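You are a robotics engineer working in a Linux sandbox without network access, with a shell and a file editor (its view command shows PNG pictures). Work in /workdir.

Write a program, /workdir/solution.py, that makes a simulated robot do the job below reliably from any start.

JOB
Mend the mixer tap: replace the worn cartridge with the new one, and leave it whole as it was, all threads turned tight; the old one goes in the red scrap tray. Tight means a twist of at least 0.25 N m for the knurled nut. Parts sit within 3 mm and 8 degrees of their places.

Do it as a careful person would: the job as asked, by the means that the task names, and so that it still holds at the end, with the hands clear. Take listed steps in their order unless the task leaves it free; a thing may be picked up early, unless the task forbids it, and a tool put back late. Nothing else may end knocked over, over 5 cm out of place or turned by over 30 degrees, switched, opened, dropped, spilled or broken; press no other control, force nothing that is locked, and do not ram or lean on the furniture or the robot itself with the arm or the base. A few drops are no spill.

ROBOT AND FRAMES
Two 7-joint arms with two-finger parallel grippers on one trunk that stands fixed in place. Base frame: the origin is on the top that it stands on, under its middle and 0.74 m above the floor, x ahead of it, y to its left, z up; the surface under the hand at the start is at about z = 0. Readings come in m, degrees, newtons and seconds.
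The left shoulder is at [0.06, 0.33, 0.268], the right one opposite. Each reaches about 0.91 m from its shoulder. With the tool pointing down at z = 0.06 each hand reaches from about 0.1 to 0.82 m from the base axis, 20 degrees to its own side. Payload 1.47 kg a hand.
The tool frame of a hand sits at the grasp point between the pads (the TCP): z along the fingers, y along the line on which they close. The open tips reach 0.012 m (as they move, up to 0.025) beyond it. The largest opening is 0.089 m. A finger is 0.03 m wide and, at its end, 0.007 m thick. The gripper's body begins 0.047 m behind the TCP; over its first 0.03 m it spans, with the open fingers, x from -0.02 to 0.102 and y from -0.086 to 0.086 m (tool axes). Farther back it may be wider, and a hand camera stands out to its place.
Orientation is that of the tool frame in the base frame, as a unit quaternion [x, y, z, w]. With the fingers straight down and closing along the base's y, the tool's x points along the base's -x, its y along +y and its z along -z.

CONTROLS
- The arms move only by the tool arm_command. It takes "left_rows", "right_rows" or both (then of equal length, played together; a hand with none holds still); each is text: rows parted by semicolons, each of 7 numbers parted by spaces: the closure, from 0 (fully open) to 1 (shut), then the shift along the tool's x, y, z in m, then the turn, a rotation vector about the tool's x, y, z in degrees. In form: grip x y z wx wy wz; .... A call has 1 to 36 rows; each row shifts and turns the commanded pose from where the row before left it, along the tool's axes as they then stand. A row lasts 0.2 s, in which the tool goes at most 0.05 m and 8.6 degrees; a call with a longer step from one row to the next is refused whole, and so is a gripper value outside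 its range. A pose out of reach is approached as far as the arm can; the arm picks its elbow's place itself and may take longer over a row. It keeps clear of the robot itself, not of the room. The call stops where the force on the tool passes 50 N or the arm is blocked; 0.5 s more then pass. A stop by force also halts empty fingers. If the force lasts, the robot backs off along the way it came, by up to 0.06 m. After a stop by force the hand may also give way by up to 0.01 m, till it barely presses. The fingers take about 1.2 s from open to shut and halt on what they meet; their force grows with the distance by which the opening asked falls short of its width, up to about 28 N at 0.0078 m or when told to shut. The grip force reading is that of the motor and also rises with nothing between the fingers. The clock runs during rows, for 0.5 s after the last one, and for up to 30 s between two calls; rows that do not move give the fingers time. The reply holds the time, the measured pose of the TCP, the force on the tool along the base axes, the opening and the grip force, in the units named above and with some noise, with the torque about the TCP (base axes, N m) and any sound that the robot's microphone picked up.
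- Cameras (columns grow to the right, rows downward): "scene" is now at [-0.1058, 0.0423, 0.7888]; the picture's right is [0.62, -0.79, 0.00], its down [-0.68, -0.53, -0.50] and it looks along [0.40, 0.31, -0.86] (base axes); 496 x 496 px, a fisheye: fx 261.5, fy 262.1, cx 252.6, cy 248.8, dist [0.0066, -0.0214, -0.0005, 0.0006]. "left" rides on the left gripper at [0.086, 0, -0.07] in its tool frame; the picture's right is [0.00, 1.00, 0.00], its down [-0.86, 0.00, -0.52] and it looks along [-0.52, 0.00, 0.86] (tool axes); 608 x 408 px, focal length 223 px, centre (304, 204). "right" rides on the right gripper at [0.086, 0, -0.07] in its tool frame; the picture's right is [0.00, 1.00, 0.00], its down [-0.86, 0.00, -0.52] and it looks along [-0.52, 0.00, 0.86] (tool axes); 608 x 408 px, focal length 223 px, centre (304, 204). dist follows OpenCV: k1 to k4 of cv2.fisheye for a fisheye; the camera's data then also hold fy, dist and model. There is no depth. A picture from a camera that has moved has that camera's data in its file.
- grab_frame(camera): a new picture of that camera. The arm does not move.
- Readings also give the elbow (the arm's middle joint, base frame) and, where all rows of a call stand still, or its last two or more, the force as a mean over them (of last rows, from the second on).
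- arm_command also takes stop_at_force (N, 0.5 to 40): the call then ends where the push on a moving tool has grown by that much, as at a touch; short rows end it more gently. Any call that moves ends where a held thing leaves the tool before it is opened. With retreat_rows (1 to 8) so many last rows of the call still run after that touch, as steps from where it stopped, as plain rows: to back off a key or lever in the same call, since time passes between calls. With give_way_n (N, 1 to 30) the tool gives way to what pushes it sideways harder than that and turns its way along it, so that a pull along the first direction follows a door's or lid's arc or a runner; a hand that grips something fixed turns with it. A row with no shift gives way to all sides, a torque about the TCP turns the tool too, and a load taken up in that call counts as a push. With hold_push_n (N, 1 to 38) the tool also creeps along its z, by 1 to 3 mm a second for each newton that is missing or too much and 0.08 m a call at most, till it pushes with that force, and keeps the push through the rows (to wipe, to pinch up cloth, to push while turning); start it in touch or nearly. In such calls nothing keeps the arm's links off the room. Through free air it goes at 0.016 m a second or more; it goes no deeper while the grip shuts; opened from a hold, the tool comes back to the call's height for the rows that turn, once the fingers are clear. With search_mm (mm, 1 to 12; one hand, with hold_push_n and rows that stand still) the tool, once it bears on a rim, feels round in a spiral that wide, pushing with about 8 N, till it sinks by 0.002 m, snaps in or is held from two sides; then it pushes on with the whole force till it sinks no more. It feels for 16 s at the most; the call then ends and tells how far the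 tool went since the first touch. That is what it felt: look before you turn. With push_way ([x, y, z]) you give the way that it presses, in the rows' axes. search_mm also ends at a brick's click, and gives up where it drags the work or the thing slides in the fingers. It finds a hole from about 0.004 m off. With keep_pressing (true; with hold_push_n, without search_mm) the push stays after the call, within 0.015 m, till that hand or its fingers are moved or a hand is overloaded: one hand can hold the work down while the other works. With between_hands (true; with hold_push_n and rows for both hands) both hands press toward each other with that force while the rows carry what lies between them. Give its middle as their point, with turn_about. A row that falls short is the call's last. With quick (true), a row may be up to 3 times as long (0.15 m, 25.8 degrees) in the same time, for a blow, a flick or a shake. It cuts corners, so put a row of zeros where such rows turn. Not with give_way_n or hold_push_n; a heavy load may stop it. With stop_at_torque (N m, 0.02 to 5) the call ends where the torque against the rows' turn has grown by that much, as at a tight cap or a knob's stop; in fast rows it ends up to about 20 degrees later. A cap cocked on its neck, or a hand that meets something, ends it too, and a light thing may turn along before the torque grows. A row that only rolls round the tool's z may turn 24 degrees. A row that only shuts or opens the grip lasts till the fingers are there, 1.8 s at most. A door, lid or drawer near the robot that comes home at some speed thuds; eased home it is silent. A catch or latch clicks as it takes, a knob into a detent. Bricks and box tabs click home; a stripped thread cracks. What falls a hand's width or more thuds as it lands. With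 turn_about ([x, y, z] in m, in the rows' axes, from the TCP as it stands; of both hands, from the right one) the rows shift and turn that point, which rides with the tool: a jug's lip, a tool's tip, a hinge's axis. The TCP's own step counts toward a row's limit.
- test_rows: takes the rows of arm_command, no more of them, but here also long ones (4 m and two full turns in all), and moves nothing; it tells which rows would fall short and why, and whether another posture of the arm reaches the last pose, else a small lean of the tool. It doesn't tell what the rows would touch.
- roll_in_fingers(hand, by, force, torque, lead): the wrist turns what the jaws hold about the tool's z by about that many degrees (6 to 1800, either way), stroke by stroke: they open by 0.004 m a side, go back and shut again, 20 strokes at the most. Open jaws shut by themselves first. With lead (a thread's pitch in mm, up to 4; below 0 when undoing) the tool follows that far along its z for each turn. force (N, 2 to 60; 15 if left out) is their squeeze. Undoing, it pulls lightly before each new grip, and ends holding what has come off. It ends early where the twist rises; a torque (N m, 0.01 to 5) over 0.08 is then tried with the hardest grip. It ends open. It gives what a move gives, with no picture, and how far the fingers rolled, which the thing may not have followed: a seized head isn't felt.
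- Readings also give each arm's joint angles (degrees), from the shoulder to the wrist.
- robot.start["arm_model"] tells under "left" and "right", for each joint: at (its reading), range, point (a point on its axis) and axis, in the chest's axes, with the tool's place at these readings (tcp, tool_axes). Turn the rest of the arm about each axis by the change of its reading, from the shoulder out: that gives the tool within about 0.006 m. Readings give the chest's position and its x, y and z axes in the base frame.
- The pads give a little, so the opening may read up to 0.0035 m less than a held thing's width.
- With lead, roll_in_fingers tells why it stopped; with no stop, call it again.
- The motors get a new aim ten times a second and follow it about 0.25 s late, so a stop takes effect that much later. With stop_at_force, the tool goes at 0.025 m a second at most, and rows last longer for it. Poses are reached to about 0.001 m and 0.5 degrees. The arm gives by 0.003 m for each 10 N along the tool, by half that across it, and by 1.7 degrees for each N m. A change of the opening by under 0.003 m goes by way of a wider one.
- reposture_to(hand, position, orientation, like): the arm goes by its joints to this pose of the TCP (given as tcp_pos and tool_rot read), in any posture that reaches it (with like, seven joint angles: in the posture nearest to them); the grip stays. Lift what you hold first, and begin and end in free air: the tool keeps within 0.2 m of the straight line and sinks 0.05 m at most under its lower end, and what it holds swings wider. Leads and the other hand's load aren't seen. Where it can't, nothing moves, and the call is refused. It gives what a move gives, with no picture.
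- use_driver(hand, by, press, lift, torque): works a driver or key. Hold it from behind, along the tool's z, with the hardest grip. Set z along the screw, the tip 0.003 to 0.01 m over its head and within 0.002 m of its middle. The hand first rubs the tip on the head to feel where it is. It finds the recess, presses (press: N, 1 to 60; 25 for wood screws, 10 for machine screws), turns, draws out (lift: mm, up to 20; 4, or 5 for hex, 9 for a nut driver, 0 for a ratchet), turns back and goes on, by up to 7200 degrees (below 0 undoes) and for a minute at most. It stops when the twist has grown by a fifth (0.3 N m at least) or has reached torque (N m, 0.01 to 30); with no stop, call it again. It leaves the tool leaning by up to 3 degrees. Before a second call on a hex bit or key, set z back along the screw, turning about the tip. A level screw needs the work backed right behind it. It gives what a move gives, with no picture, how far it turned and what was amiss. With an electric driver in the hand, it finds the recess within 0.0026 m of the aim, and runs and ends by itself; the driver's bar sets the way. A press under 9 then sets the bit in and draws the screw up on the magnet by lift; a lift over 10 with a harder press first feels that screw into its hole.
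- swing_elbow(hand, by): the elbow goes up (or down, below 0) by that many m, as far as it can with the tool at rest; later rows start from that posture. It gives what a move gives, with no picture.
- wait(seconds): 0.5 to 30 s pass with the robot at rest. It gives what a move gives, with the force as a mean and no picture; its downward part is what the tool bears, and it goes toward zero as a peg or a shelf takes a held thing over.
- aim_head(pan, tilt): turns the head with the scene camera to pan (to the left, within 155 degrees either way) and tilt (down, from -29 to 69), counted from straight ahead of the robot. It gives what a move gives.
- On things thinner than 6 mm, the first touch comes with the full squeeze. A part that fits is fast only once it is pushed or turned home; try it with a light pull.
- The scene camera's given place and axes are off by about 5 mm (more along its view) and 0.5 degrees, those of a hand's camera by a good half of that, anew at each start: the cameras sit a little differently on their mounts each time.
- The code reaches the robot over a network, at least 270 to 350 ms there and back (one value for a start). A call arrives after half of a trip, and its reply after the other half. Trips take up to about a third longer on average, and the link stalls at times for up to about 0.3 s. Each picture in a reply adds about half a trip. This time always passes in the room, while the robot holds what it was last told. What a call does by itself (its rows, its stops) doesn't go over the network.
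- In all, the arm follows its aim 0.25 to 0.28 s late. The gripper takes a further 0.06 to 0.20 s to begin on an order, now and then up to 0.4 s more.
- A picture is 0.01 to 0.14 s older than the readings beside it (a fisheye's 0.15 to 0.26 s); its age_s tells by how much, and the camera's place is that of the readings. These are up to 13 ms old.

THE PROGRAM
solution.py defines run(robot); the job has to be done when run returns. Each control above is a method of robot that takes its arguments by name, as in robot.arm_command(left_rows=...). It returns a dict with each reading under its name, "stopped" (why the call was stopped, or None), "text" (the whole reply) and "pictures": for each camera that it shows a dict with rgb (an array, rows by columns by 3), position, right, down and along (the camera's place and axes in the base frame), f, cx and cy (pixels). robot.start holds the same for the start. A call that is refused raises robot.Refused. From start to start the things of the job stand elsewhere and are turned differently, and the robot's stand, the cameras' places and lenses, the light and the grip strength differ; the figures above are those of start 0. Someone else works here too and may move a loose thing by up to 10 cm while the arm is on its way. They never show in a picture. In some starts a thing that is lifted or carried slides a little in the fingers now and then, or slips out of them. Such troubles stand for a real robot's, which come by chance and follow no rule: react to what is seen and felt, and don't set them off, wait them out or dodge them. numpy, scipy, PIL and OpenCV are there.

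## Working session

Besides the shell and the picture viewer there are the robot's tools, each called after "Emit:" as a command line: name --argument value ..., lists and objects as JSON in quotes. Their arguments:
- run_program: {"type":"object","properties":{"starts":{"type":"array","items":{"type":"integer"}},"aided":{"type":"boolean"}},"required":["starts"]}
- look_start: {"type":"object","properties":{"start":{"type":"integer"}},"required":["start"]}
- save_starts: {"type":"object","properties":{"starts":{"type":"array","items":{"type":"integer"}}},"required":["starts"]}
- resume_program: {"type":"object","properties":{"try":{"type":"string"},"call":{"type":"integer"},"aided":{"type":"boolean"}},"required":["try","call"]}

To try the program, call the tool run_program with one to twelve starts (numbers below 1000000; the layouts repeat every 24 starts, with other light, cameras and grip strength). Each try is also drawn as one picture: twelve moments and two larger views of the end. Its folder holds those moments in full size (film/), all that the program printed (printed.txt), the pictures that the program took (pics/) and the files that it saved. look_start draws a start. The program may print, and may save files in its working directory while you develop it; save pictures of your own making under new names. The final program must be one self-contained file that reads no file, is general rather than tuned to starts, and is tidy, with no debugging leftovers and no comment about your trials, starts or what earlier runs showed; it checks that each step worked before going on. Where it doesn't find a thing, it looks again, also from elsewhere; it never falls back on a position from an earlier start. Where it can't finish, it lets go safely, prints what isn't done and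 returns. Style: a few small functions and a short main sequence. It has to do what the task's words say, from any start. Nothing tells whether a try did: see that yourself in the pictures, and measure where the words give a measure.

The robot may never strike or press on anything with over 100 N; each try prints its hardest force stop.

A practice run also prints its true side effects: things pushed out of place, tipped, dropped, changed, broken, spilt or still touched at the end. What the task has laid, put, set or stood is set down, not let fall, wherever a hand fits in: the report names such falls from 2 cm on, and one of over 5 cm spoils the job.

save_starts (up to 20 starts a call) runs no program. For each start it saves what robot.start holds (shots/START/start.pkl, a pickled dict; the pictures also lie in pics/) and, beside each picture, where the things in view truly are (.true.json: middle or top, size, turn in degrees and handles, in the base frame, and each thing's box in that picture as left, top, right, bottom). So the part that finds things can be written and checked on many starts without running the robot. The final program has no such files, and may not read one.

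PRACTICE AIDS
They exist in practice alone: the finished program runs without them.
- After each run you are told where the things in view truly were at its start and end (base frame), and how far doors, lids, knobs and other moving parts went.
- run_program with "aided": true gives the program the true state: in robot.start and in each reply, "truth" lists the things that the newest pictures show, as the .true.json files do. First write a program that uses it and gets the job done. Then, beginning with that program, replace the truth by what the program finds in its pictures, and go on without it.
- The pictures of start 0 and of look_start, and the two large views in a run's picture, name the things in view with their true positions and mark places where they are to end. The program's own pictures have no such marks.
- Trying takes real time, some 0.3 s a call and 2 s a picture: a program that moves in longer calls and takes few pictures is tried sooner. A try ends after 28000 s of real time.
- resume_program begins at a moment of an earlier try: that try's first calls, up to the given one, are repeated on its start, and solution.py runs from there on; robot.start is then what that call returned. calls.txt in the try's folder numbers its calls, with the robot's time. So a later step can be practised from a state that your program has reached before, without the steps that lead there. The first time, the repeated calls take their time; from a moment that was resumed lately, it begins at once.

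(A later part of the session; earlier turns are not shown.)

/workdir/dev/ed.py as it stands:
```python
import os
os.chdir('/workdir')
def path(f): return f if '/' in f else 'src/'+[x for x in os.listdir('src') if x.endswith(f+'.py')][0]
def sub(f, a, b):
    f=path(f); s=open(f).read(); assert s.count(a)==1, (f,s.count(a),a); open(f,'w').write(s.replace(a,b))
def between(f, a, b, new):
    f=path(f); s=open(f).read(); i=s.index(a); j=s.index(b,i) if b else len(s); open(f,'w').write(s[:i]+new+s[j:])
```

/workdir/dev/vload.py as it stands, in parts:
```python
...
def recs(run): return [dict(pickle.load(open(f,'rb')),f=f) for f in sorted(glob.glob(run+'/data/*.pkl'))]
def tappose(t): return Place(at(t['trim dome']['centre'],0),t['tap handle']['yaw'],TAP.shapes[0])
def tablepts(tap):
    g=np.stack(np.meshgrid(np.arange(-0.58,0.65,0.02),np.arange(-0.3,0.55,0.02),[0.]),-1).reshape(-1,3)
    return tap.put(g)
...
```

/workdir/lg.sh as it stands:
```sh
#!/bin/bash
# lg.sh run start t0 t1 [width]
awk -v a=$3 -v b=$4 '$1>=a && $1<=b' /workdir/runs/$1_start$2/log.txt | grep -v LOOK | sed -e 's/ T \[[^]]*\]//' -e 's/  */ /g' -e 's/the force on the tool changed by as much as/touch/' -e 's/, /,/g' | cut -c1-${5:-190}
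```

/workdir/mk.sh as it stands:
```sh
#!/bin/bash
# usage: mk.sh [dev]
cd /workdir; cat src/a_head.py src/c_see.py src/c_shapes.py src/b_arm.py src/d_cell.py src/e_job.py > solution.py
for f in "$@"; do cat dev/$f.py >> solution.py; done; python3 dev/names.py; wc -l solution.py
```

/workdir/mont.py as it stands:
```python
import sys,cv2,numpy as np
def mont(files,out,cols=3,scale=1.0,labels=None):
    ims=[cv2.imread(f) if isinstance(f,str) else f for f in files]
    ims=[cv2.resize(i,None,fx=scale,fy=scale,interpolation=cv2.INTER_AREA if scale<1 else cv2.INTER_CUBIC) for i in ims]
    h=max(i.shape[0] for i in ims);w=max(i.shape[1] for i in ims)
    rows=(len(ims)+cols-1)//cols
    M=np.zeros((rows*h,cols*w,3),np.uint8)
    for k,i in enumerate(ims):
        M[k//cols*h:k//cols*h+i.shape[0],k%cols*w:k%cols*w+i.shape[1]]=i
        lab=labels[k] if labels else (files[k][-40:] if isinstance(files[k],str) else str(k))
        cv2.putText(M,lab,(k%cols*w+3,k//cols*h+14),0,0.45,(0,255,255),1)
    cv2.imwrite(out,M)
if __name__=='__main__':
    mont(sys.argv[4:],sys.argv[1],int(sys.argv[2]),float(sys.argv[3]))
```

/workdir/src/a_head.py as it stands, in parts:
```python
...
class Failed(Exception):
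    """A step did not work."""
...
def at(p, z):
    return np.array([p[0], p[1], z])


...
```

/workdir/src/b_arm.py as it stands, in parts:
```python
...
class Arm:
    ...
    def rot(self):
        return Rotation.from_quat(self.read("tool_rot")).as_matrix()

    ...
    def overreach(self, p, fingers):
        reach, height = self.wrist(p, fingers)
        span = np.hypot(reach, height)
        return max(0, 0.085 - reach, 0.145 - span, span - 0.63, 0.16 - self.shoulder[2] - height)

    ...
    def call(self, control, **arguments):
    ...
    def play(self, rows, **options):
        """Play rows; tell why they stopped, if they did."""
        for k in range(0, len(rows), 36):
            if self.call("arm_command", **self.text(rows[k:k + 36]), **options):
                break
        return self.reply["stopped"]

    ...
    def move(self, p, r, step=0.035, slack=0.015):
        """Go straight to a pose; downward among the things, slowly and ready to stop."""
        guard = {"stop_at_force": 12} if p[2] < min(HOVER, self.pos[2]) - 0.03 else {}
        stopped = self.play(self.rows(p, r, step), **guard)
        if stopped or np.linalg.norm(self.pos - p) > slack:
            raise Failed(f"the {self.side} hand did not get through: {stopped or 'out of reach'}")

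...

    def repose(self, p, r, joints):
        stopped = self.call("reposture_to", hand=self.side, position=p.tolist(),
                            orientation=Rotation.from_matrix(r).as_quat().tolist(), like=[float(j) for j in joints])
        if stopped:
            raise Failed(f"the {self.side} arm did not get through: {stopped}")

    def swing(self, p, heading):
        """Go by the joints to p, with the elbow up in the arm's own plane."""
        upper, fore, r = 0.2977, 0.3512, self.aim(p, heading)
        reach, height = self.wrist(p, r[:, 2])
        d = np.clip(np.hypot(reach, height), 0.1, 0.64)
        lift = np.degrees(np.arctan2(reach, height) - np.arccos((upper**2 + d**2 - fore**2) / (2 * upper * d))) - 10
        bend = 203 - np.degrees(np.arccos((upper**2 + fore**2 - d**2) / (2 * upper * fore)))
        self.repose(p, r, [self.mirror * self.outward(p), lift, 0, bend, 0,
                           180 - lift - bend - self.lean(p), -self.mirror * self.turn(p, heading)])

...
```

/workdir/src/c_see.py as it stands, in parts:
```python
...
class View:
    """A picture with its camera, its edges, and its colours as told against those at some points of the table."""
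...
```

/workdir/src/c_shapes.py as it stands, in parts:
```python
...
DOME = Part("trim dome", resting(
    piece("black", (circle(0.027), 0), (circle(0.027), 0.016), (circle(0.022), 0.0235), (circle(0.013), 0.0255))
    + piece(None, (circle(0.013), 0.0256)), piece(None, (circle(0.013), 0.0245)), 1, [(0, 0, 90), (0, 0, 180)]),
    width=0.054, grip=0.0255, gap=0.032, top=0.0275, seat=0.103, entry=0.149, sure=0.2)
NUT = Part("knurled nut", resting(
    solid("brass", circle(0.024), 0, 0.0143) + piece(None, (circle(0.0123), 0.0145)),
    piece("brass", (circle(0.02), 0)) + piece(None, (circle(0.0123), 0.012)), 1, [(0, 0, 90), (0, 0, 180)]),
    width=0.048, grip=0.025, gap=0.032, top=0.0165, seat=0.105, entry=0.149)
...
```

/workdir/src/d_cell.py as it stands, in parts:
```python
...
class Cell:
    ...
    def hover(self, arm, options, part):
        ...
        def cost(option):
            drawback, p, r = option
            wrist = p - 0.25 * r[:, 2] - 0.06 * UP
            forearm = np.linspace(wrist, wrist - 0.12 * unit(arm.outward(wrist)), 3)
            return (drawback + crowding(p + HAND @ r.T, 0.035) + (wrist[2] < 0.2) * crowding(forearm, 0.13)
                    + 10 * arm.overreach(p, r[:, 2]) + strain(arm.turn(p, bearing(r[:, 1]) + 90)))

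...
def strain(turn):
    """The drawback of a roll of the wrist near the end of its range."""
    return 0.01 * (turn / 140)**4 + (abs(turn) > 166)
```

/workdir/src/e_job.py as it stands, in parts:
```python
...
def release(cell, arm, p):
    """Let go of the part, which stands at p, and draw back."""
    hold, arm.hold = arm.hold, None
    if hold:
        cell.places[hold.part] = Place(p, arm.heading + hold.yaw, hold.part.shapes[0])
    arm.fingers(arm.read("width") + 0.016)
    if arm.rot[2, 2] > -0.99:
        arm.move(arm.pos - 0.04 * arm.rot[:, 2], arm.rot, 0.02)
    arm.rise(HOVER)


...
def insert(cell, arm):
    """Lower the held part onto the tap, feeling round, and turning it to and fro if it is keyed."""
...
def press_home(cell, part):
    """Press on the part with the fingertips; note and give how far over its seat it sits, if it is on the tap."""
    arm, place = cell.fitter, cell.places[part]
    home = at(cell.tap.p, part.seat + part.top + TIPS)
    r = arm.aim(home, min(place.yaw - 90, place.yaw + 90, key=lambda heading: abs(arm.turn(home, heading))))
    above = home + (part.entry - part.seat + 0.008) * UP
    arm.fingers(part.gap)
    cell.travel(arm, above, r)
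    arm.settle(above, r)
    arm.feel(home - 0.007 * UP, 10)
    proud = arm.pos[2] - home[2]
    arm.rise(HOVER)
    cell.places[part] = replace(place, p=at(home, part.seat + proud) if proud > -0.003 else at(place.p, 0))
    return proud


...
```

```bash
cd /workdir; ./lg.sh 026 44 372 425 165 | grep -v "FIT"; ./lg.sh 026 44 505 530 150; for s in 24 28 30 32 34 35 41 44; do echo $s $(grep -h PRESS runs/026_start$s/log.txt | awk '{printf "%s ",$NF}'); done; grep -h "SEARCH\|TRUE\|PRINT" runs/026_start35/log.txt | sed -n 8,14p | cut -c1-150
```

```text
 372.6 move l [0.1861,0.0304,0.2302] h -81.8 lean 0.0 F [0.1,-0.4,0.2] w 0.032 J [ 67 -28 0 143 0 65 -14] 
 372.6 PRESS knurled nut proud 16.2
 372.6 TRUE {'name': 'knurled nut','centre': [0.185,0.033,0.126],'size': [0.048,0.048,0.016],'yaw': 156.0,'tilt': 20,'foot_top_z': [0.108,0.144]}
 372.6 PICK knurled nut left
 374.9 fingers l [0.1862,0.0303,0.2301] h -81.8 lean 0.1 F [0.07,-0.07,-0.05] w 0.0826 J [ 67 -28 0 143 0 65 -14] 
 377.1 reposture_to l [0.1862,0.0308,0.2298] h -21.8 lean 0.2 F [0.3,-0.6,0.0] w 0.0826 J [ 63 -28 3 143 1 65 43] 
 379.9 move l [0.1859,0.0293,0.1918] h -21.9 lean 0.2 F [-0.3,-0.5,0.2] w 0.0826 J [ 63 -26 3 148 2 58 43] 
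 381.6 move l [0.1863,0.0303,0.1918] h -21.9 lean 0.5 F [0.5,-0.6,0.1] w 0.0826 J [ 63 -26 3 147 1 58 43] 
 384.8 feel l [0.1862,0.0305,0.1453] h -21.9 lean 0.5 F [0.0,0.5,-0.5] w 0.0826 J [ 64 -21 2 152 1 49 44] 
 386.2 move l [0.185,0.0299,0.146] h -21.9 lean 0.4 F [-0.4,-0.6,0.0] w 0.0826 J [ 64 -22 2 153 1 48 44] 
 387.6 move l [0.1871,0.03,0.1456] h -21.9 lean 0.2 F [-0.3,-0.7,-0.5] w 0.0826 J [ 64 -21 2 152 1 48 44] 
 389.9 fingers l [0.1876,0.0321,0.1456] h -21.7 lean 0.4 F [1.07,2.12,0.96] w 0.0499 J [ 64 -21 2 152 1 49 43] 
 391.3 nudge l [0.1865,0.0319,0.1491] h -21.8 lean 0.3 F [0.47,1.59,0.14] w 0.0499 J [ 64 -22 2 152 1 49 43] 
 393.3 move l [0.1857,0.0303,0.1858] h -21.8 lean 0.3 F [0.5,-0.7,-0.8] w 0.0499 J [ 64 -25 2 148 1 57 44] 
 393.3 HELD knurled nut in tool [-2.7 0.5 37.8] centre [-2.7 0.4 19.8] yaw err -148.0 tilt 20 tilt (0,0)
 395.8 move l [0.1858,0.0307,0.2295] h -21.8 lean 0.2 F [0.3,0.2,-0.7] w 0.0499 J [ 63 -28 3 143 1 64 44] 
 400.3 reposture_to l [0.2083,0.1638,0.2296] h 176.8 lean 0.2 F [-0.1,0.2,-0.2] w 0.0499 J [ 49 -53 0 157 0 76 -134] 
 408.0 move l [0.2071,0.1647,0.0703] h 176.9 lean 0.5 F [0.7,0.3,-0.3] w 0.0499 J [ 49 -36 -2 177 -1 38 -133] 
 410.9 feel l [0.2088,0.163,0.0346] h 176.8 lean 0.5 F [0.7,-0.6,-0.7] w 0.0499 J [ 50 -23 -2 178 -2 25 -133] stopped in row 9 (left hand): touch w
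 412.3 fingers l [0.2084,0.1619,0.0346] h 176.8 lean 0.5 F [-0.03,-0.16,-0.04] w 0.0657 J [ 50 -23 -2 178 -2 25 -133] 
 414.7 move l [0.2073,0.1626,0.2314] h 176.9 lean 0.3 F [-0.8,0.5,-0.6] w 0.0657 J [ 51 -53 -2 157 -1 76 -132] 
 416.3 fingers l [0.2073,0.1626,0.2311] h 176.9 lean 0.3 F [0.09,0.23,0.1] w 0.0888 J [ 51 -53 -2 157 -1 76 -132] 
 419.9 reposture_to l [0.2079,0.1642,0.2299] h -48.2 lean 0.1 F [0.2,0.0,-0.2] w 0.0888 J [ 46 -53 1 157 0 76 0] 
 419.9 SEARCH knurled nut score 0.35 shape 0 at [0.2117 0.1625 0. ] err [0.7 0.5] yaw 7.0
 419.9 STEP remove knurled nut True
 423.2 move l [0.2068,0.1651,0.3505] h -48.3 lean 0.1 F [-0.4,0.1,0.4] w 0.0888 J [ 46 -50 1 136 1 94 -1] 
 510.3 move r [0.3341,-0.4598,0.3508] h -76.2 lean 0.5 F [0.0,-0.2,-0.1] w 0.089 J [-25 -33 0 127 0 86 50] 
 512.5 reposture_to r [0.4569,-0.2813,0.3498] h 7.2 lean 0.3 F [-0.7,0.3,-0.2] w 0.089 J [ 5 -15 0 112 0 82 0] 
 515.8 reposture_to r [0.1787,-0.3151,1.128] h 6.9 lean 174.8 F [0.5,-0.2,0.1] w 0.089 J [ 2 -8 2 49 0 -35 2] 
 515.8 REFUSED reposture_to it found no way there; nothing moved {'hand': 'left','position': [0.3776118655342488,0.08684839529245492,0.35],'orientatio
 519.6 reposture_to l [0.3773,0.0873,0.35] h -37.6 lean 0.1 F [-0.2,0.6,0.9] w 0.0888 J [ 36 -15 1 112 0 82 0] 
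 522.2 reposture_to l [0.3636,0.2722,0.2302] h 71.6 lean 0.1 F [-0.3,0.4,0.7] w 0.0888 J [ 11 -32 0 146 0 66 82] 
 522.2 SEARCH new cartridge score 0.28 shape 0 at [0.3116 0.2194 0. ] err [0.6 0.4] yaw -5.1
 527.3 reposture_to l [0.3095,0.2177,0.2296] h -24.1 lean 0.1 F [0.2,0.3,-0.6] w 0.0888 J [ 23 -40 0 151 0 69 0] 
 527.3 SEARCH new cartridge score 0.33 shape 0 at [0.3113 0.2196 0. ] err [0.3 0.6] yaw -0.1
 527.3 PICK new cartridge left
24 0.2 0.3 0.3 -0.1
28 0.2 0.2 -0.1 0.0
30 0.1 0.4 0.0 0.3
32 0.3 0.4 0.1 0.1
34 0.2 0.3 0.0 -0.1
35 0.5 0.4
41 0.2 0.4 0.3 -0.1
44 16.2 16.3 16.2 0.2 0.5 0.2 0.2
  77.0 SEARCH new cartridge score 0.36 shape 0 at [0.1265 0.0663 0.    ] err [0.5 0.3] yaw -2.8
  81.9 SEARCH new cartridge score 0.33 shape 0 at [0.1263 0.0668 0.    ] err [0.3 0.8] yaw -1.5
 122.1 SEARCH handle score 0.45 shape 0 at [0.268 0.068 0.   ] err [1.2 1.2] yaw -1.1
 153.0 PRINT remove trim dome: the trim dome slipped from the fingers
 159.7 SEARCH trim dome score 0.35 shape 2 at [0.3578 0.0983 0.    ] err [0.8 1.3] yaw -37.0 tilt 180
 162.3 SEARCH trim dome score 0.38 shape 2 at [0.3581 0.099  0.    ] err [1.1 2. ] yaw -37.0 tilt 180
 296.7 SEARCH knurled nut score 0.51 shape 0 at [0.3276 0.0036 0.    ] err [-0.4  0.6] yaw 162.0
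```

```bash
cd /workdir; python3 - <<'E'
import sys; sys.path.insert(0,'dev')
from ed import *
sub('cell','''                    + 10 * arm.overreach(p, r[:, 2]) + strain(''','''                    + sum(5 * arm.overreach(p - back * r[:, 2], r[:, 2]) for back in (0, 0.05)) + strain(''')
sub('job','''        arm.move(arm.pos - 0.04 * arm.rot[:, 2], arm.rot, 0.02)
''','''        arm.play([[0, 0, -0.01, 0, 0, 0]] * 4)
''')
between('arm','    def repose(','    def swing(','''    def repose(self, p, r, joints):
        """Go to a pose by the joints, in the posture nearest to these; where the robot finds no way, ask it again."""
        for _ in range(3):
            with suppress(Failed):
                stopped = self.call("reposture_to", hand=self.side, position=p.tolist(),
                                    orientation=Rotation.from_matrix(r).as_quat().tolist(), like=[float(j) for j in joints])
                break
        else:
            stopped = "no way found"
        if stopped:
            raise Failed(f"the {self.side} arm did not get through: {stopped}")

''')
between('job','''    cell.places[part] = replace(place, p=at(home''','''    return proud''','''    cocked = min(0.01, proud / 2) if part in (NUT, DOME) else 0
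    cell.places[part] = replace(place, p=at(home, part.seat + proud - cocked) if proud > -0.003 else at(place.p, 0))
''')
E
./mk.sh hook
```

```text
unused: ['b_survey_search']
1096 solution.py
```

Emit:
run_program --starts '[25,27,31,33,36,37,39,40,42,43,45,46]' --aided true

```text
start 25: the program ran to its end; ended at 907 s after 373 calls; force stops 0; side effects: none; picture: runs/027_start25/film.png
truly, at the start (base frame, m): new cartridge middle [0.654, 0.209, 0.035], turned -145.0 degrees; tap handle middle [0.548, 0.065, 0.15], turned 180.0 degrees; trim dome middle [0.58, 0.065, 0.117], turned 180.0 degrees; scrap top [0.02, 0.195, 0.004], turned 176.0 degrees; leaflet middle [0.606, -0.14, 0.133], turned -160.0 degrees
truly, at the end (base frame, m): tap handle middle [0.548, 0.066, 0.15], turned 178.0 degrees; trim dome middle [0.58, 0.065, 0.117], turned 120.0 degrees; worn cartridge middle [0.023, 0.203, 0.039], turned 153.0 degrees; scrap top [0.02, 0.195, 0.004], turned 176.0 degrees
['tap err [ 1.  -1.2] 0.0', '906:The tap is mended.'] cpu 44 t 906

start 27: the program ran to its end; ended at 715 s after 352 calls; force stops 0; side effects: none; picture: runs/027_start27/film.png
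truly, at the start (base frame, m): new cartridge middle [0.615, 0.196, 0.035], turned 40.0 degrees; tap handle middle [0.548, 0.065, 0.15], turned 180.0 degrees; trim dome middle [0.58, 0.065, 0.117], turned 180.0 degrees; scrap top [0.02, 0.195, 0.004], turned 176.0 degrees; leaflet middle [0.693, -0.179, 0.133], turned -162.0 degrees
truly, at the end (base frame, m): tap handle middle [0.548, 0.064, 0.15], turned -179.0 degrees; trim dome middle [0.58, 0.065, 0.117], turned 180.0 degrees; worn cartridge middle [0.024, 0.205, 0.039], turned -165.0 degrees; scrap top [0.02, 0.195, 0.004], turned 176.0 degrees
['tap err [-0.5 -1.2] -0.3', '715:The tap is mended.'] cpu 39 t 715

start 31: the program ran to its end; ended at 759 s after 354 calls; force stops 0; side effects: none; picture: runs/027_start31/film.png
truly, at the start (base frame, m): new cartridge middle [0.703, 0.023, 0.035], turned -96.0 degrees; tap handle middle [0.548, 0.065, 0.15], turned 180.0 degrees; trim dome middle [0.58, 0.065, 0.117], turned 180.0 degrees; scrap top [0.02, 0.195, 0.004], turned 176.0 degrees; leaflet middle [0.564, -0.177, 0.133], turned 163.0 degrees
truly, at the end (base frame, m): tap handle middle [0.548, 0.064, 0.15], turned -180.0 degrees; trim dome middle [0.58, 0.065, 0.117], turned 165.0 degrees; worn cartridge middle [0.021, 0.204, 0.039], turned -165.0 degrees; scrap top [0.02, 0.195, 0.004], turned 176.0 degrees
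['tap err [-0.8 -1.6] 0.1', '758:The tap is mended.'] cpu 45 t 758

start 33: the program ran to its end; ended at 736 s after 348 calls; force stops 0; side effects: none; picture: runs/027_start33/film.png
truly, at the start (base frame, m): new cartridge middle [0.545, 0.217, 0.035], turned 96.0 degrees; tap handle middle [0.548, 0.065, 0.15], turned -180.0 degrees; trim dome middle [0.58, 0.065, 0.117], turned 180.0 degrees; scrap top [0.02, 0.195, 0.004], turned 176.0 degrees
truly, at the end (base frame, m): tap handle middle [0.548, 0.065, 0.15], turned 180.0 degrees; trim dome middle [0.58, 0.065, 0.117], turned -147.0 degrees; worn cartridge middle [0.023, 0.205, 0.039], turned -163.0 degrees; scrap top [0.02, 0.195, 0.004], turned 176.0 degrees
['tap err [ 0.4 -0.7] 0.0', '589:fit trim dome: the trim dome is not where it was', '735:The tap is mended.'] cpu 45 t 735

start 36: the program ran to its end; ended at 732 s after 345 calls; force stops 0; side effects: none; picture: runs/027_start36/film.png
truly, at the start (base frame, m): new cartridge middle [0.072, -0.09, 0.035], turned 177.0 degrees; tap handle middle [0.235, -0.152, 0.15], turned -90.0 degrees; trim dome middle [0.235, -0.12, 0.117], turned -90.0 degrees; scrap top [0.105, -0.68, 0.004], turned -94.0 degrees; leaflet middle [0.544, -0.181, 0.133], turned -70.0 degrees
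truly, at the end (base frame, m): tap handle middle [0.235, -0.152, 0.15], turned -90.0 degrees; trim dome middle [0.235, -0.12, 0.117], turned -113.0 degrees; worn cartridge middle [0.105, -0.681, 0.039], turned -113.0 degrees; scrap top [0.105, -0.68, 0.004], turned -94.0 degrees
['tap err [0.1 0.2] 0.2', '732:The tap is mended.'] cpu 37 t 732

start 37: the program ran to its end; ended at 752 s after 371 calls; force stops 0; side effects: none; picture: runs/027_start37/film.png
truly, at the start (base frame, m): new cartridge middle [0.703, 0.096, 0.035], turned -36.0 degrees; tap handle middle [0.548, 0.065, 0.15], turned -180.0 degrees; trim dome middle [0.58, 0.065, 0.117], turned 180.0 degrees; scrap top [0.02, 0.195, 0.004], turned 176.0 degrees; leaflet middle [0.551, -0.21, 0.133], turned -161.0 degrees
truly, at the end (base frame, m): tap handle middle [0.547, 0.065, 0.15], turned -180.0 degrees; trim dome middle [0.58, 0.065, 0.117], turned -174.0 degrees; worn cartridge middle [0.021, 0.203, 0.039], turned 170.0 degrees; scrap top [0.02, 0.195, 0.004], turned 176.0 degrees
['tap err [0.2 0.3] 0.1', '661:fit handle: the handle is not where it was', '751:The tap is mended.'] cpu 47 t 751

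start 39: the program ran to its end; ended at 423 s after 186 calls; force stops 0; side effects: none; picture: runs/027_start39/film.png
truly, at the start (base frame, m): new cartridge middle [0.565, -0.077, 0.035], turned 175.0 degrees; tap handle middle [0.548, 0.065, 0.15], turned -180.0 degrees; trim dome middle [0.58, 0.065, 0.117], turned 180.0 degrees; scrap top [0.02, 0.195, 0.004], turned 176.0 degrees; leaflet middle [0.569, -0.319, 0.133], turned -175.0 degrees
truly, at the end (base frame, m): new cartridge middle [0.565, -0.077, 0.035], turned 175.0 degrees; tap handle middle [0.548, 0.247, 0.017], turned 172.0 degrees; knurled nut middle [0.58, 0.065, 0.113], turned -180.0 degrees; trim dome middle [0.47, 0.059, 0.014], turned -157.0 degrees; worn cartridge middle [0.58, 0.065, 0.115], turned -180.0 degrees; scrap top [0.02, 0.195, 0.004], turned 176.0 degrees; red scrap tray middle [0.02, 0.195, 0.015], turned 176.0 degrees; leaflet middle [0.569, -0.319, 0.133], turned -175.0 degrees
['tap err [ 0.8 -0.3] -0.2', '178:remove trim dome: the trim dome slipped from the fingers', '295:remove trim dome: the trim dome is nowhere to be seen', '422 LEANT', '422:remove trim dome: the trim dome is nowhere to be seen', 'ABORT'] cpu 69 t 422

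start 40: the program ran to its end; ended at 768 s after 330 calls; force stops 0; side effects: mt worn was dropped, not set down; picture: runs/027_start40/film.png
truly, at the start (base frame, m): new cartridge middle [0.255, -0.325, 0.035], turned -174.0 degrees; tap handle middle [0.165, -0.148, 0.15], turned 90.0 degrees; trim dome middle [0.165, -0.18, 0.117], turned 90.0 degrees; scrap top [0.295, 0.38, 0.004], turned 86.0 degrees
truly, at the end (base frame, m): new cartridge middle [0.255, -0.325, 0.035], turned -174.0 degrees; tap handle middle [0.319, 0.003, 0.017], turned 51.0 degrees; knurled nut middle [0.293, -0.222, 0.008], turned 61.0 degrees; trim dome middle [0.304, -0.135, 0.014], turned 71.0 degrees; worn cartridge middle [0.233, -0.242, 0.018], turned 15.0 degrees; scrap top [0.295, 0.38, 0.004], turned 86.0 degrees
['tap err [-0.9 -0.6] 0.3', '338:scrap worn cartridge: the worn cartridge slipped from the fingers', '406:scrap worn cartridge: the fingers met something beside the worn cartridge', '464:scrap worn cartridge: the fingers met something beside the worn cartridge', '521:scrap worn cartridge: the fingers met something beside the worn cartridge', '579:scrap worn cartridge: the fingers met something beside the worn cartridge', '638:scrap worn cartridge: the fingers met something beside the worn cartridge', '696:scrap worn cartridge: the fingers met something beside the worn cartridge', '754:scrap worn cartridge: the fingers met something beside the worn cartridge', '767:Not done: scrap worn cartridge, fit new cartridge, fit knurled nut, fit trim dome, fit handle', 'ABORT'] cpu 46 t 767

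start 42: the program ran to its end; ended at 826 s after 395 calls; force stops 0; side effects: none; picture: runs/027_start42/film.png
truly, at the start (base frame, m): new cartridge middle [0.762, 0.039, 0.035], turned -79.0 degrees; tap handle middle [0.548, 0.065, 0.15], turned 180.0 degrees; trim dome middle [0.58, 0.065, 0.117], turned 180.0 degrees; scrap top [0.02, 0.195, 0.004], turned 176.0 degrees; leaflet middle [0.6, -0.237, 0.133], turned 165.0 degrees
truly, at the end (base frame, m): tap handle middle [0.547, 0.064, 0.15], turned -179.0 degrees; trim dome middle [0.58, 0.065, 0.117], turned 167.0 degrees; worn cartridge middle [0.024, 0.205, 0.039], turned -166.0 degrees; scrap top [0.02, 0.195, 0.004], turned 176.0 degrees
['tap err [-1.  -0.6] -0.1', '825:The tap is mended.'] cpu 71 t 825

start 43: the program ran to its end; ended at 811 s after 379 calls; force stops 0; side effects: none; picture: runs/027_start43/film.png
truly, at the start (base frame, m): new cartridge middle [0.622, 0.183, 0.035], turned 59.0 degrees; tap handle middle [0.548, 0.065, 0.15], turned 180.0 degrees; trim dome middle [0.58, 0.065, 0.117], turned 180.0 degrees; scrap top [0.02, 0.195, 0.004], turned 176.0 degrees; leaflet middle [0.697, -0.142, 0.133], turned -177.0 degrees
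truly, at the end (base frame, m): new cartridge middle [0.58, 0.065, 0.115], turned -179.0 degrees; tap handle middle [0.395, 0.194, 0.017], turned -170.0 degrees; knurled nut middle [0.416, -0.071, 0.008], turned 70.0 degrees; trim dome middle [0.514, 0.189, 0.014], turned -77.0 degrees; worn cartridge middle [0.023, 0.204, 0.039], turned 170.0 degrees; scrap top [0.02, 0.195, 0.004], turned 176.0 degrees; leaflet middle [0.697, -0.142, 0.133], turned -177.0 degrees
['tap err [ 0.2 -0.9] -0.0', '467:fit knurled nut: the knurled nut slipped from the fingers', '653:fit knurled nut: the knurled nut is nowhere to be seen', '810:fit knurled nut: the knurled nut is nowhere to be seen', 'ABORT'] cpu 66 t 810

start 45: the program ran to its end; ended at 690 s after 341 calls; force stops 0; side effects: none; picture: runs/027_start45/film.png
truly, at the start (base frame, m): new cartridge middle [0.154, -0.03, 0.035], turned -133.0 degrees; tap handle middle [0.235, -0.152, 0.15], turned -90.0 degrees; trim dome middle [0.235, -0.12, 0.117], turned -90.0 degrees; leaflet middle [0.589, -0.235, 0.133], turned -106.0 degrees
truly, at the end (base frame, m): tap handle middle [0.235, -0.152, 0.15], turned -90.0 degrees; trim dome middle [0.235, -0.12, 0.117], turned -100.0 degrees; worn cartridge middle [0.105, -0.681, 0.039], turned -101.0 degrees; scrap top [0.105, -0.68, 0.004], turned -94.0 degrees
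['tap err [ 0.4 -0.9] -0.1', '259:remove knurled nut: the knurled nut slipped from the fingers', '689:The tap is mended.'] cpu 36 t 689

start 46: the program ran to its end; ended at 753 s after 345 calls; force stops 0; side effects: none; picture: runs/027_start46/film.png
truly, at the start (base frame, m): new cartridge middle [0.587, 0.235, 0.035], turned 96.0 degrees; tap handle middle [0.548, 0.065, 0.15], turned -180.0 degrees; trim dome middle [0.58, 0.065, 0.117], turned 180.0 degrees; scrap top [0.02, 0.195, 0.004], turned 176.0 degrees; leaflet middle [0.665, -0.178, 0.133], turned -162.0 degrees
truly, at the end (base frame, m): tap handle middle [0.548, 0.064, 0.15], turned 180.0 degrees; trim dome middle [0.58, 0.065, 0.117], turned 177.0 degrees; worn cartridge middle [0.021, 0.204, 0.039], turned -161.0 degrees; scrap top [0.02, 0.195, 0.004], turned 176.0 degrees
['tap err [ 0.7 -1. ] -0.1', '753:The tap is mended.'] cpu 44 t 753
```

```bash
cd /workdir; ./lg.sh 027 40 322 407 160; echo; ./lg.sh 027 43 455 560 130 | grep -v "move l\|fingers"; echo;  ./lg.sh 027 39 170 215 130 | grep -v "fingers"; grep leant runs/027_start39/log.txt | cut -c1-400
```

```text
 324.9 move r [0.1648,-0.1809,0.1876] h 60.3 lean 0.3 F [-1.1,-0.1,-0.6] w 0.059 J [ 53 -65 0 168 1 76 -6] 
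 328.4 feel r [0.1633,-0.1803,0.1426] h 60.3 lean 0.3 F [0.8,-0.6,-0.2] w 0.059 J [ 53 -64 1 175 1 68 -6] 
 329.9 move r [0.1638,-0.1808,0.1439] h 60.3 lean 0.3 F [0.3,0.3,0.3] w 0.059 J [ 53 -64 1 175 1 68 -6] 
 331.4 move r [0.1646,-0.1801,0.1429] h 60.2 lean 0.4 F [-0.3,-0.9,0.7] w 0.059 J [ 53 -63 1 175 1 68 -6] 
 333.4 fingers r [0.1655,-0.1805,0.1425] h 60.2 lean 0.3 F [0.01,-0.15,0.15] w 0.0239 J [ 53 -63 1 175 1 68 -6] 
 335.7 move r [0.1653,-0.1803,0.1836] h 60.3 lean 0.4 F [-0.4,0.9,-0.3] w 0.0239 J [ 53 -65 1 169 1 76 -7] 
 335.7 HELD worn cartridge in tool [ 0.1 0. 62.6] centre [ 0.1 -0.2 28.6] yaw err 0.4 tilt 0 tilt (0,0)
 338.4 move r [0.1649,-0.1806,0.2309] h 60.3 lean 0.1 F [0.3,-0.3,-0.8] w 0.0001 J [ 53 -65 0 161 0 83 -6] heard: thud 
 338.4 PRINT scrap worn cartridge: the worn cartridge slipped from the fingers
 339.5 fingers r [0.1649,-0.1806,0.2307] h 60.3 lean 0.1 F [0.03,-0.11,0.13] w 0.0001 J [ 53 -65 0 161 0 83 -6] stopped in row 1 (right hand): the held thing le
 341.9 reposture_to r [0.1651,-0.1808,0.2305] h 0.2 lean 0.2 F [0.2,-0.1,-0.5] w 0.0001 J [ 56 -64 -1 161 -1 83 56] 
 343.9 move r [0.1639,-0.1804,0.2137] h 0.3 lean 0.2 F [-0.5,0.1,-0.7] w 0.0001 J [ 56 -65 -1 164 -1 80 56] 
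 347.2 feel r [0.1636,-0.1804,0.1656] h 0.3 lean 0.2 F [0.0,0.9,0.7] w 0.0001 J [ 57 -65 -1 172 -1 73 56] 
 348.9 move r [0.1636,-0.181,0.2295] h 0.5 lean 0.4 F [0.7,-0.3,-0.3] w 0.0001 J [ 56 -65 -1 161 0 83 55] 
 348.9 PRESS worn cartridge proud -7.4
 348.9 TRUE {'name': 'worn cartridge','centre': [0.233,-0.242,0.018],'size': [0.035,0.035,0.069],'yaw': 15.0,'tilt': 90,'foot_top_z': [-0.007,0.042]}
 351.9 move r [0.1635,-0.1811,0.3506] h 0.5 lean 0.4 F [-0.1,-0.5,-1.0] w 0.0001 J [ 56 -58 0 139 0 98 56] 
 354.7 reposture_to r [0.41,-0.5249,0.3496] h -29.0 lean 0.1 F [-0.9,-0.8,-0.8] w 0.0001 J [-29 -15 0 112 0 82 0] 
 358.1 reposture_to r [0.1646,-0.3877,1.1282] h -28.9 lean 174.7 F [-0.3,0.2,0.8] w 0.0001 J [-26 -8 0 49 0 -35 -1] 
 362.0 reposture_to l [0.3738,0.0825,0.3496] h -38.3 lean 0.2 F [0.3,0.5,-0.6] w 0.089 J [ 39 -15 0 112 0 82 0] 
 364.1 reposture_to l [0.2976,0.3501,0.2294] h 4.7 lean 0.2 F [0.0,0.0,0.4] w 0.089 J [ -4 -49 0 155 0 73 0] 
 364.1 SEARCH scrap tray score 0.35 shape 0 at [0.2958 0.3799 0. ] err [ 0.8 -0.1] yaw -0.7
 368.0 fingers r [0.1652,-0.3888,1.1278] h -28.9 lean 174.7 F [0.09,0.0,0.25] w 0.089 J [-26 -8 -1 49 0 -35 -1] 
 370.1 move l [0.2971,0.3494,0.3496] h 4.6 lean 0.2 F [0.2,-0.6,0.2] w 0.089 J [ -4 -46 0 134 0 92 0] 
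 372.3 reposture_to l [0.373,0.0812,0.3502] h -38.2 lean 0.1 F [0.1,0.8,0.0] w 0.089 J [ 36 -15 1 112 0 82 0] 
 375.9 reposture_to l [0.154,0.2558,1.1285] h -38.3 lean 174.8 F [-0.5,0.0,-0.7] w 0.089 J [ 40 -8 0 49 0 -35 -2] 
 379.3 reposture_to r [0.4101,-0.5239,0.35] h -28.7 lean 0.1 F [1.1,-0.6,0.9] w 0.089 J [-30 -15 1 112 0 82 0] 
 382.1 reposture_to r [0.184,-0.1485,0.2298] h 55.7 lean 0.1 F [0.7,0.2,0.3] w 0.089 J [ 54 -54 0 157 0 76 0] 
 382.1 SEARCH worn cartridge score 0.35 shape 1 at [ 0.2377 -0.255 0. ] err [ 4.7 -13. ] yaw 89.4 tilt 90
 386.4 reposture_to r [0.2617,-0.2438,0.2296] h 23.3 lean 0.1 F [-0.3,-0.9,0.4] w 0.089 J [ 23 -54 0 158 0 76 0] 
 386.4 SEARCH worn cartridge score 0.29 shape 1 at [ 0.2374 -0.2571 0. ] err [ 4.4 -15.1] yaw 90.0 tilt 90
 386.4 PICK worn cartridge right
 389.5 fingers r [0.2617,-0.2438,0.2295] h 23.3 lean 0.1 F [0.12,0.07,0.25] w 0.0589 J [ 23 -54 0 158 0 76 0] 
 392.2 reposture_to r [0.2394,-0.2556,0.23] h 105.0 lean 0.2 F [-0.3,-0.3,0.0] w 0.0589 J [ 23 -61 0 160 0 80 -81] 
 399.5 move r [0.24,-0.256,0.0799] h 104.9 lean 7.0 F [1.0,0.4,-0.5] w 0.0589 J [ 23 -38 -1 175 -1 50 -81] 
 399.5 FIT score 0.04 shape 0 at [ 0.2373 -0.2489 0. ] err [ 4.3 -6.9] yaw 81.9 tilt 90
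 399.5 FIT score 0.36 shape 1 at [ 0.2374 -0.2554 0. ] err [ 4.4 -13.4] yaw 89.4 tilt 90
 403.1 move r [0.2392,-0.2552,0.0799] h 104.3 lean 6.9 F [-0.1,0.3,-0.1] w 0.0589 J [ 23 -39 -1 175 -1 50 -81] 
 406.2 feel r [0.2399,-0.2542,0.0414] h 104.3 lean 6.8 F [-1.2,-0.8,1.7] w 0.0589 J [ 24 -28 -1 177 -1 37 -80] stopped in row 11 (right hand): touch
 406.2 PRINT scrap worn cartridge: the fingers met something beside the worn cartridge

 457.3 feel l [0.3833,-0.0636,0.0251] h -89.8 lean 0.3 F [0.0,-0.1,0.9] w 0.0826 J [ 49 25 1 119 0 34 -38] 
 464.7 HELD knurled nut in tool [-1. -0.2 26.5] centre [-1. -0.2 18.5] yaw err -81.0 tilt 0 tilt (0,0)
 472.0 reposture_to l [0.3576,-0.0582,0.2298] h -52.3 lean 0.1 F [-1.1,0.0,-0.2] w 0.0885 J [ 49 3 3 112 0 63 0] 
 472.0 MOVED knurled nut [ 0.3838 -0.0668 0. ] [ 0.416 -0.071 0. ]
 472.0 SEARCH knurled nut score 0.03 shape 0 at [ 0.4159 -0.0713 0. ] err [-0.1 -0.3] yaw -70.0
 475.6 reposture_to l [0.4179,0.0566,0.23] h 32.3 lean 0.2 F [-0.3,-0.4,0.4] w 0.0885 J [ 40 -3 -2 120 0 62 69] 
 475.6 MOVED knurled nut [ 0.3838 -0.0668 0. ] [ 0.416 -0.071 0. ]
 475.6 SEARCH knurled nut score 0.54 shape 0 at [ 0.416 -0.0708 0. ] err [0. 0.2] yaw -70.0
 480.3 reposture_to l [0.358,-0.0578,0.2299] h 257.6 lean 0.1 F [0.5,-0.2,0.6] w 0.0885 J [ 45 3 7 112 0 63 -49] 
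 480.3 MOVED knurled nut [ 0.3838 -0.0668 0. ] [ 0.416 -0.071 0. ]
 480.3 SEARCH knurled nut score 0.07 shape 0 at [ 0.4164 -0.0723 0. ] err [ 0.4 -1.3] yaw -70.0
 484.2 reposture_to l [0.2377,0.0505,0.2303] h -57.4 lean 0.3 F [-0.2,-0.2,0.3] w 0.0885 J [ 58 -27 0 142 0 64 0] 
 484.2 SEARCH knurled nut score 0.03 shape 1 at [0.2246 0.0295 0. ] err [-191.4 100.5] yaw -113.8 STALE
 487.8 reposture_to l [0.3162,-0.2143,0.2294] h 5.8 lean 0.3 F [0.1,-0.4,-0.2] w 0.0885 J [63 26 2 81 -1 72 71] 
 487.8 MOVED knurled nut [ 0.3838 -0.0668 0. ] [ 0.416 -0.071 0. ]
 487.8 SEARCH knurled nut score 0.20 shape 0 at [ 0.4159 -0.0718 0. ] err [-0.1 -0.8] yaw -70.0
 493.2 reposture_to l [0.3578,-0.058,0.2306] h 256.5 lean 0.1 F [0.7,-0.3,0.2] w 0.0885 J [ 47 3 5 112 0 64 -50] 
 493.2 MOVED knurled nut [ 0.3838 -0.0668 0. ] [ 0.416 -0.071 0. ]
 493.2 SEARCH knurled nut score 0.08 shape 0 at [ 0.4164 -0.072 0. ] err [ 0.4 -1. ] yaw -70.0
 497.8 reposture_to l [0.2082,-0.0936,0.2303] h -38.1 lean 0.3 F [0.1,-0.5,-0.1] w 0.0885 J [ 69 -3 1 121 0 62 32] 
 497.8 MOVED knurled nut [ 0.3838 -0.0668 0. ] [ 0.416 -0.071 0. ]
 497.8 SEARCH knurled nut score 0.07 shape 1 at [ 0.3981 -0.0661 0. ] err [-17.9 4.9] yaw 65.0
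 504.3 reposture_to l [0.6157,0.1031,0.3497] h 50.8 lean 0.2 F [0.6,0.8,1.1] w 0.0885 J [22 28 0 58 0 93 73] 
 507.6 MOVED knurled nut [ 0.3838 -0.0668 0. ] [ 0.416 -0.071 0. ]
 507.6 SEARCH knurled nut score 0.50 shape 0 at [ 0.4168 -0.0699 0. ] err [0.8 1.1] yaw -70.0
 514.4 reposture_to l [0.3579,-0.0578,0.35] h 258.6 lean 0.1 F [0.9,0.2,0.2] w 0.0885 J [ 44 2 7 94 0 83 -48] 
 517.1 MOVED knurled nut [ 0.3838 -0.0668 0. ] [ 0.416 -0.071 0. ]
 517.1 SEARCH knurled nut score 0.07 shape 0 at [ 0.4163 -0.0721 0. ] err [ 0.3 -1.1] yaw -70.0
 523.7 reposture_to l [0.4554,0.2663,0.3497] h -8.9 lean 0.3 F [0.0,-0.1,-1.0] w 0.0885 J [ 9 -15 0 112 0 82 0] 
 527.1 reposture_to l [0.1784,0.3107,1.1279] h -8.8 lean 175.1 F [0.7,-0.9,0.8] w 0.0885 J [ 11 -8 0 49 0 -35 -1] 
 530.8 reposture_to r [0.3678,-0.0742,0.3499] h 39.8 lean 0.0 F [0.2,0.4,-0.2] w 0.0887 J [ 38 -15 0 112 0 82 0] 
 533.2 reposture_to r [0.4301,-0.3647,0.3497] h 53.1 lean 0.2 F [-0.1,0.8,-0.4] w 0.0887 J [ -4 -20 -1 117 0 83 -58] 
 535.7 move r [0.4299,-0.363,0.23] h 53.1 lean 0.3 F [0.6,-0.6,0.5] w 0.0887 J [ -3 -18 -1 135 0 63 -57] 
 535.7 MOVED knurled nut [ 0.3838 -0.0668 0. ] [ 0.416 -0.071 0. ]
 535.7 SEARCH knurled nut score 0.02 shape 0 at [ 0.4618 -0.4153 0. ] err [ 45.8 -344.3] yaw -70.0
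 538.6 move r [0.4295,-0.3625,0.3497] h 53.1 lean 0.5 F [-0.2,-0.1,-0.7] w 0.0887 J [ -3 -20 -1 117 0 82 -57] 
 540.8 reposture_to r [0.3672,-0.0735,0.3504] h 39.8 lean 0.2 F [0.6,-1.1,0.6] w 0.0887 J [ 40 -15 0 112 0 82 0] 
 545.4 reposture_to r [0.152,-0.2535,1.1279] h 39.9 lean 174.9 F [-0.1,-0.3,0.2] w 0.0887 J [ 47 -8 -3 49 0 -35 -4] 
 549.6 reposture_to l [0.4556,0.2679,0.3498] h -8.6 lean 0.3 F [-0.6,-0.1,0.0] w 0.0885 J [ 7 -15 1 112 0 82 0] 
 551.7 reposture_to l [0.2616,0.242,0.2303] h -23.4 lean 0.2 F [-1.2,-0.9,0.5] w 0.0885 J [ 23 -54 0 157 0 76 0] 
 551.7 SEARCH knurled nut score 0.03 shape 1 at [0.227 0.2794 0. ] err [-189. 350.4] yaw -103.1 STALE
 555.3 reposture_to l [0.4591,0.2423,0.2299] h 0.0 lean 0.3 F [0.2,-0.1,0.4] w 0.0885 J [ 14 -11 -1 128 0 62 12] 
 555.3 MOVED knurled nut [ 0.3838 -0.0668 0. ] [ 0.416 -0.071 0. ]
 555.3 SEARCH knurled nut score 0.55 shape 0 at [ 0.4161 -0.071 0. ] err [0.1 0. ] yaw -70.0

 170.0 move l [0.5813,0.0637,0.1827] h -14.9 lean 0.4 F [0.6,1.0,-0.2] w 0.0538 J [27 24 0 91 0 63 12] heard: pop 
 170.0 HELD trim dome in tool [-1.2 0.1 25.7] centre [-1.3 0.1 11.7] yaw err -0.2 tilt 0 tilt (0,0)
 172.4 move l [0.581,0.064,0.2292] h -14.9 lean 0.2 F [0.3,0.4,-0.3] w 0.0538 J [26 22 0 87 0 69 12] 
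 174.4 reposture_to l [0.4479,0.1944,0.2299] h 25.4 lean 0.2 F [0.5,-0.9,-0.9] w 0.0538 J [ 18 -11 0 128 0 62 44] 
 178.8 move l [0.447,0.1957,0.1516] h 25.9 lean 0.1 F [-0.3,0.7,0.2] w 0.0 J [ 18 -5 0 136 0 49 44] heard: thud stopped in row 3 (
 182.1 move l [0.4468,0.1951,0.2298] h 25.9 lean 0.2 F [0.6,-0.2,-0.1] w 0.016 J [ 18 -11 1 128 0 62 44] 
 186.4 reposture_to l [0.4478,0.1945,0.2303] h -19.5 lean 0.2 F [0.2,0.8,-0.7] w 0.0888 J [ 21 -11 -2 128 0 62 0] 
 186.4 MOVED trim dome [0.447 0.1957 0. ] [0.47 0.059 0. ]
 186.4 SEARCH trim dome score 0.08 shape 1 at [0.0788 0.2661 0. ] err [-391.2 207.1] yaw 53.9
 190.7 reposture_to l [0.4002,0.26,0.2298] h 0.1 lean 0.2 F [0.9,0.2,0.0] w 0.0888 J [ 11 -23 0 139 0 63 11] 
 190.7 MOVED trim dome [0.447 0.1957 0. ] [0.47 0.059 0. ]
 190.7 SEARCH trim dome score 0.24 shape 0 at [0.4708 0.0586 0. ] err [ 0.8 -0.4] yaw 157.0
 194.6 reposture_to l [0.4717,0.0572,0.2283] h -33.7 lean 0.1 F [0.6,-0.2,0.5] w 0.0888 J [ 33 4 0 111 0 64 0] 
 197.2 move l [0.4725,0.0557,0.2316] h -33.7 lean 0.1 F [-1.3,0.0,-0.6] w 0.0888 J [ 33 4 0 110 0 64 0] 
 197.2 MOVED trim dome [0.447 0.1957 0. ] [0.47 0.059 0. ]
 197.2 SEARCH trim dome score 0.08 shape 1 at [0.472 0.0404 0. ] err [ 2. -18.6] yaw 42.6
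 201.2 reposture_to l [0.2555,0.17,0.2295] h -39.3 lean 0.2 F [0.5,0.8,-0.4] w 0.0888 J [ 39 -45 0 154 0 71 0] 
 201.2 MOVED trim dome [0.447 0.1957 0. ] [0.47 0.059 0. ]
 201.2 SEARCH trim dome score 0.11 shape 1 at [ 0.0472 -0.0099 0. ] err [-422.8 -68.9] yaw 162.0
 206.5 reposture_to l [0.6519,0.2598,0.2299] h -18.6 lean 0.2 F [0.0,0.0,0.1] w 0.0888 J [ 6 24 0 83 0 71 -11] 
 206.5 MOVED trim dome [0.447 0.1957 0. ] [0.47 0.059 0. ]
 206.5 SEARCH trim dome score 0.11 shape 0 at [0.4703 0.0593 0. ] err [0.3 0.3] yaw 157.0
 211.8 reposture_to l [0.4604,-0.0877,0.2304] h 0.1 lean 0.1 F [-0.2,-1.2,-0.8] w 0.0888 J [46 21 0 89 0 70 46] 
 211.8 MOVED trim dome [0.447 0.1957 0. ] [0.47 0.059 0. ]
 211.8 SEARCH trim dome score 0.26 shape 0 at [0.4717 0.059 0. ] err [ 1.7 -0. ] yaw 157.0
 422.4    reposture_to r [0.2249, -0.0729, 0.2314] h 145.0 lean 0.6 F [0.0, 0.6, -0.5] T [0.02, -0.01, -0.04] w 0.0889 J [ 51 -33   5 146   2  66 -90] the right forearm leant on something, up to 41 N stopped (right hand): the arm was blocked (forearm on something outside); t
```

```bash
cd /workdir; grep "LOOK" runs/027_start43/log.txt | awk '$1>470 && $1<490'; ./lg.sh 027 39 405 423 150; python3 - <<'E'
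import sys; sys.path.insert(0,'/workdir/dev')
from vload import *
ims=[];lab=[]
for run,sel in ('runs/027_start43',lambda r:r['part']=='knurled nut' and r['tag']=='peek'),('runs/027_start39',lambda r:r['part']=='trim dome' and r['tag']=='peek'):
    R=recs(run); tap=tappose(R[3]['seen']); tp=tablepts(tap)
    S=[r for r in R if sel(r)]
    for r in (S[2:6] if '43' in run else S[:4]):
        v=View(r['P'],tp,r['mount']); im=r['P']['rgb'][:,:,::-1].copy()
        im[...,1]=np.maximum(im[...,1],np.uint8(v.colours['brass']*255)*(np.arange(608)%3==0))
        ims.append(im); lab.append(r['f'][-12:-9])
mont(ims,'v/m.png',4,0.75,lab)
E
```

```text
 472.0 LOOK 29 peek
 475.6 LOOK 30 peek
 480.3 LOOK 31 peek
 484.2 LOOK 32 peek
 487.8 LOOK 33 peek
 407.8 reposture_to l [0.4489,0.2352,0.3494] h -13.6 lean 0.3 F [-1.0,-0.7,-0.1] w 0.0888 J [ 13 -15 0 112 0 82 0] 
 411.3 reposture_to l [0.1773,0.3012,1.1285] h -13.7 lean 174.8 F [0.2,0.8,-0.1] w 0.0888 J [ 5 -8 4 49 0 -35 3] 
 414.6 reposture_to r [0.3806,-0.0911,0.3497] h 36.4 lean 0.4 F [0.0,0.8,0.3] w 0.0889 J [ 36 -15 0 112 0 82 0] 
 416.7 reposture_to r [0.6042,-0.0766,0.2302] h 69.8 lean 0.2 F [-0.9,-0.4,0.2] w 0.0889 J [ 27 25 -3 82 1 71 -45] 
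 416.7 MOVED trim dome [0.447 0.1957 0. ] [0.47 0.059 0. ]
 416.7 SEARCH trim dome score 0.15 shape 1 at [0.4753 0.0413 0. ] err [ 5.3 -17.7] yaw 66.4
 422.4 reposture_to r [0.2249,-0.0729,0.2314] h 145.0 lean 0.6 F [0.0,0.6,-0.5] w 0.0889 J [ 51 -33 5 146 2 66 -90] the right forearm leant on somethi
 422.4 PRINT remove trim dome: the trim dome is nowhere to be seen
```

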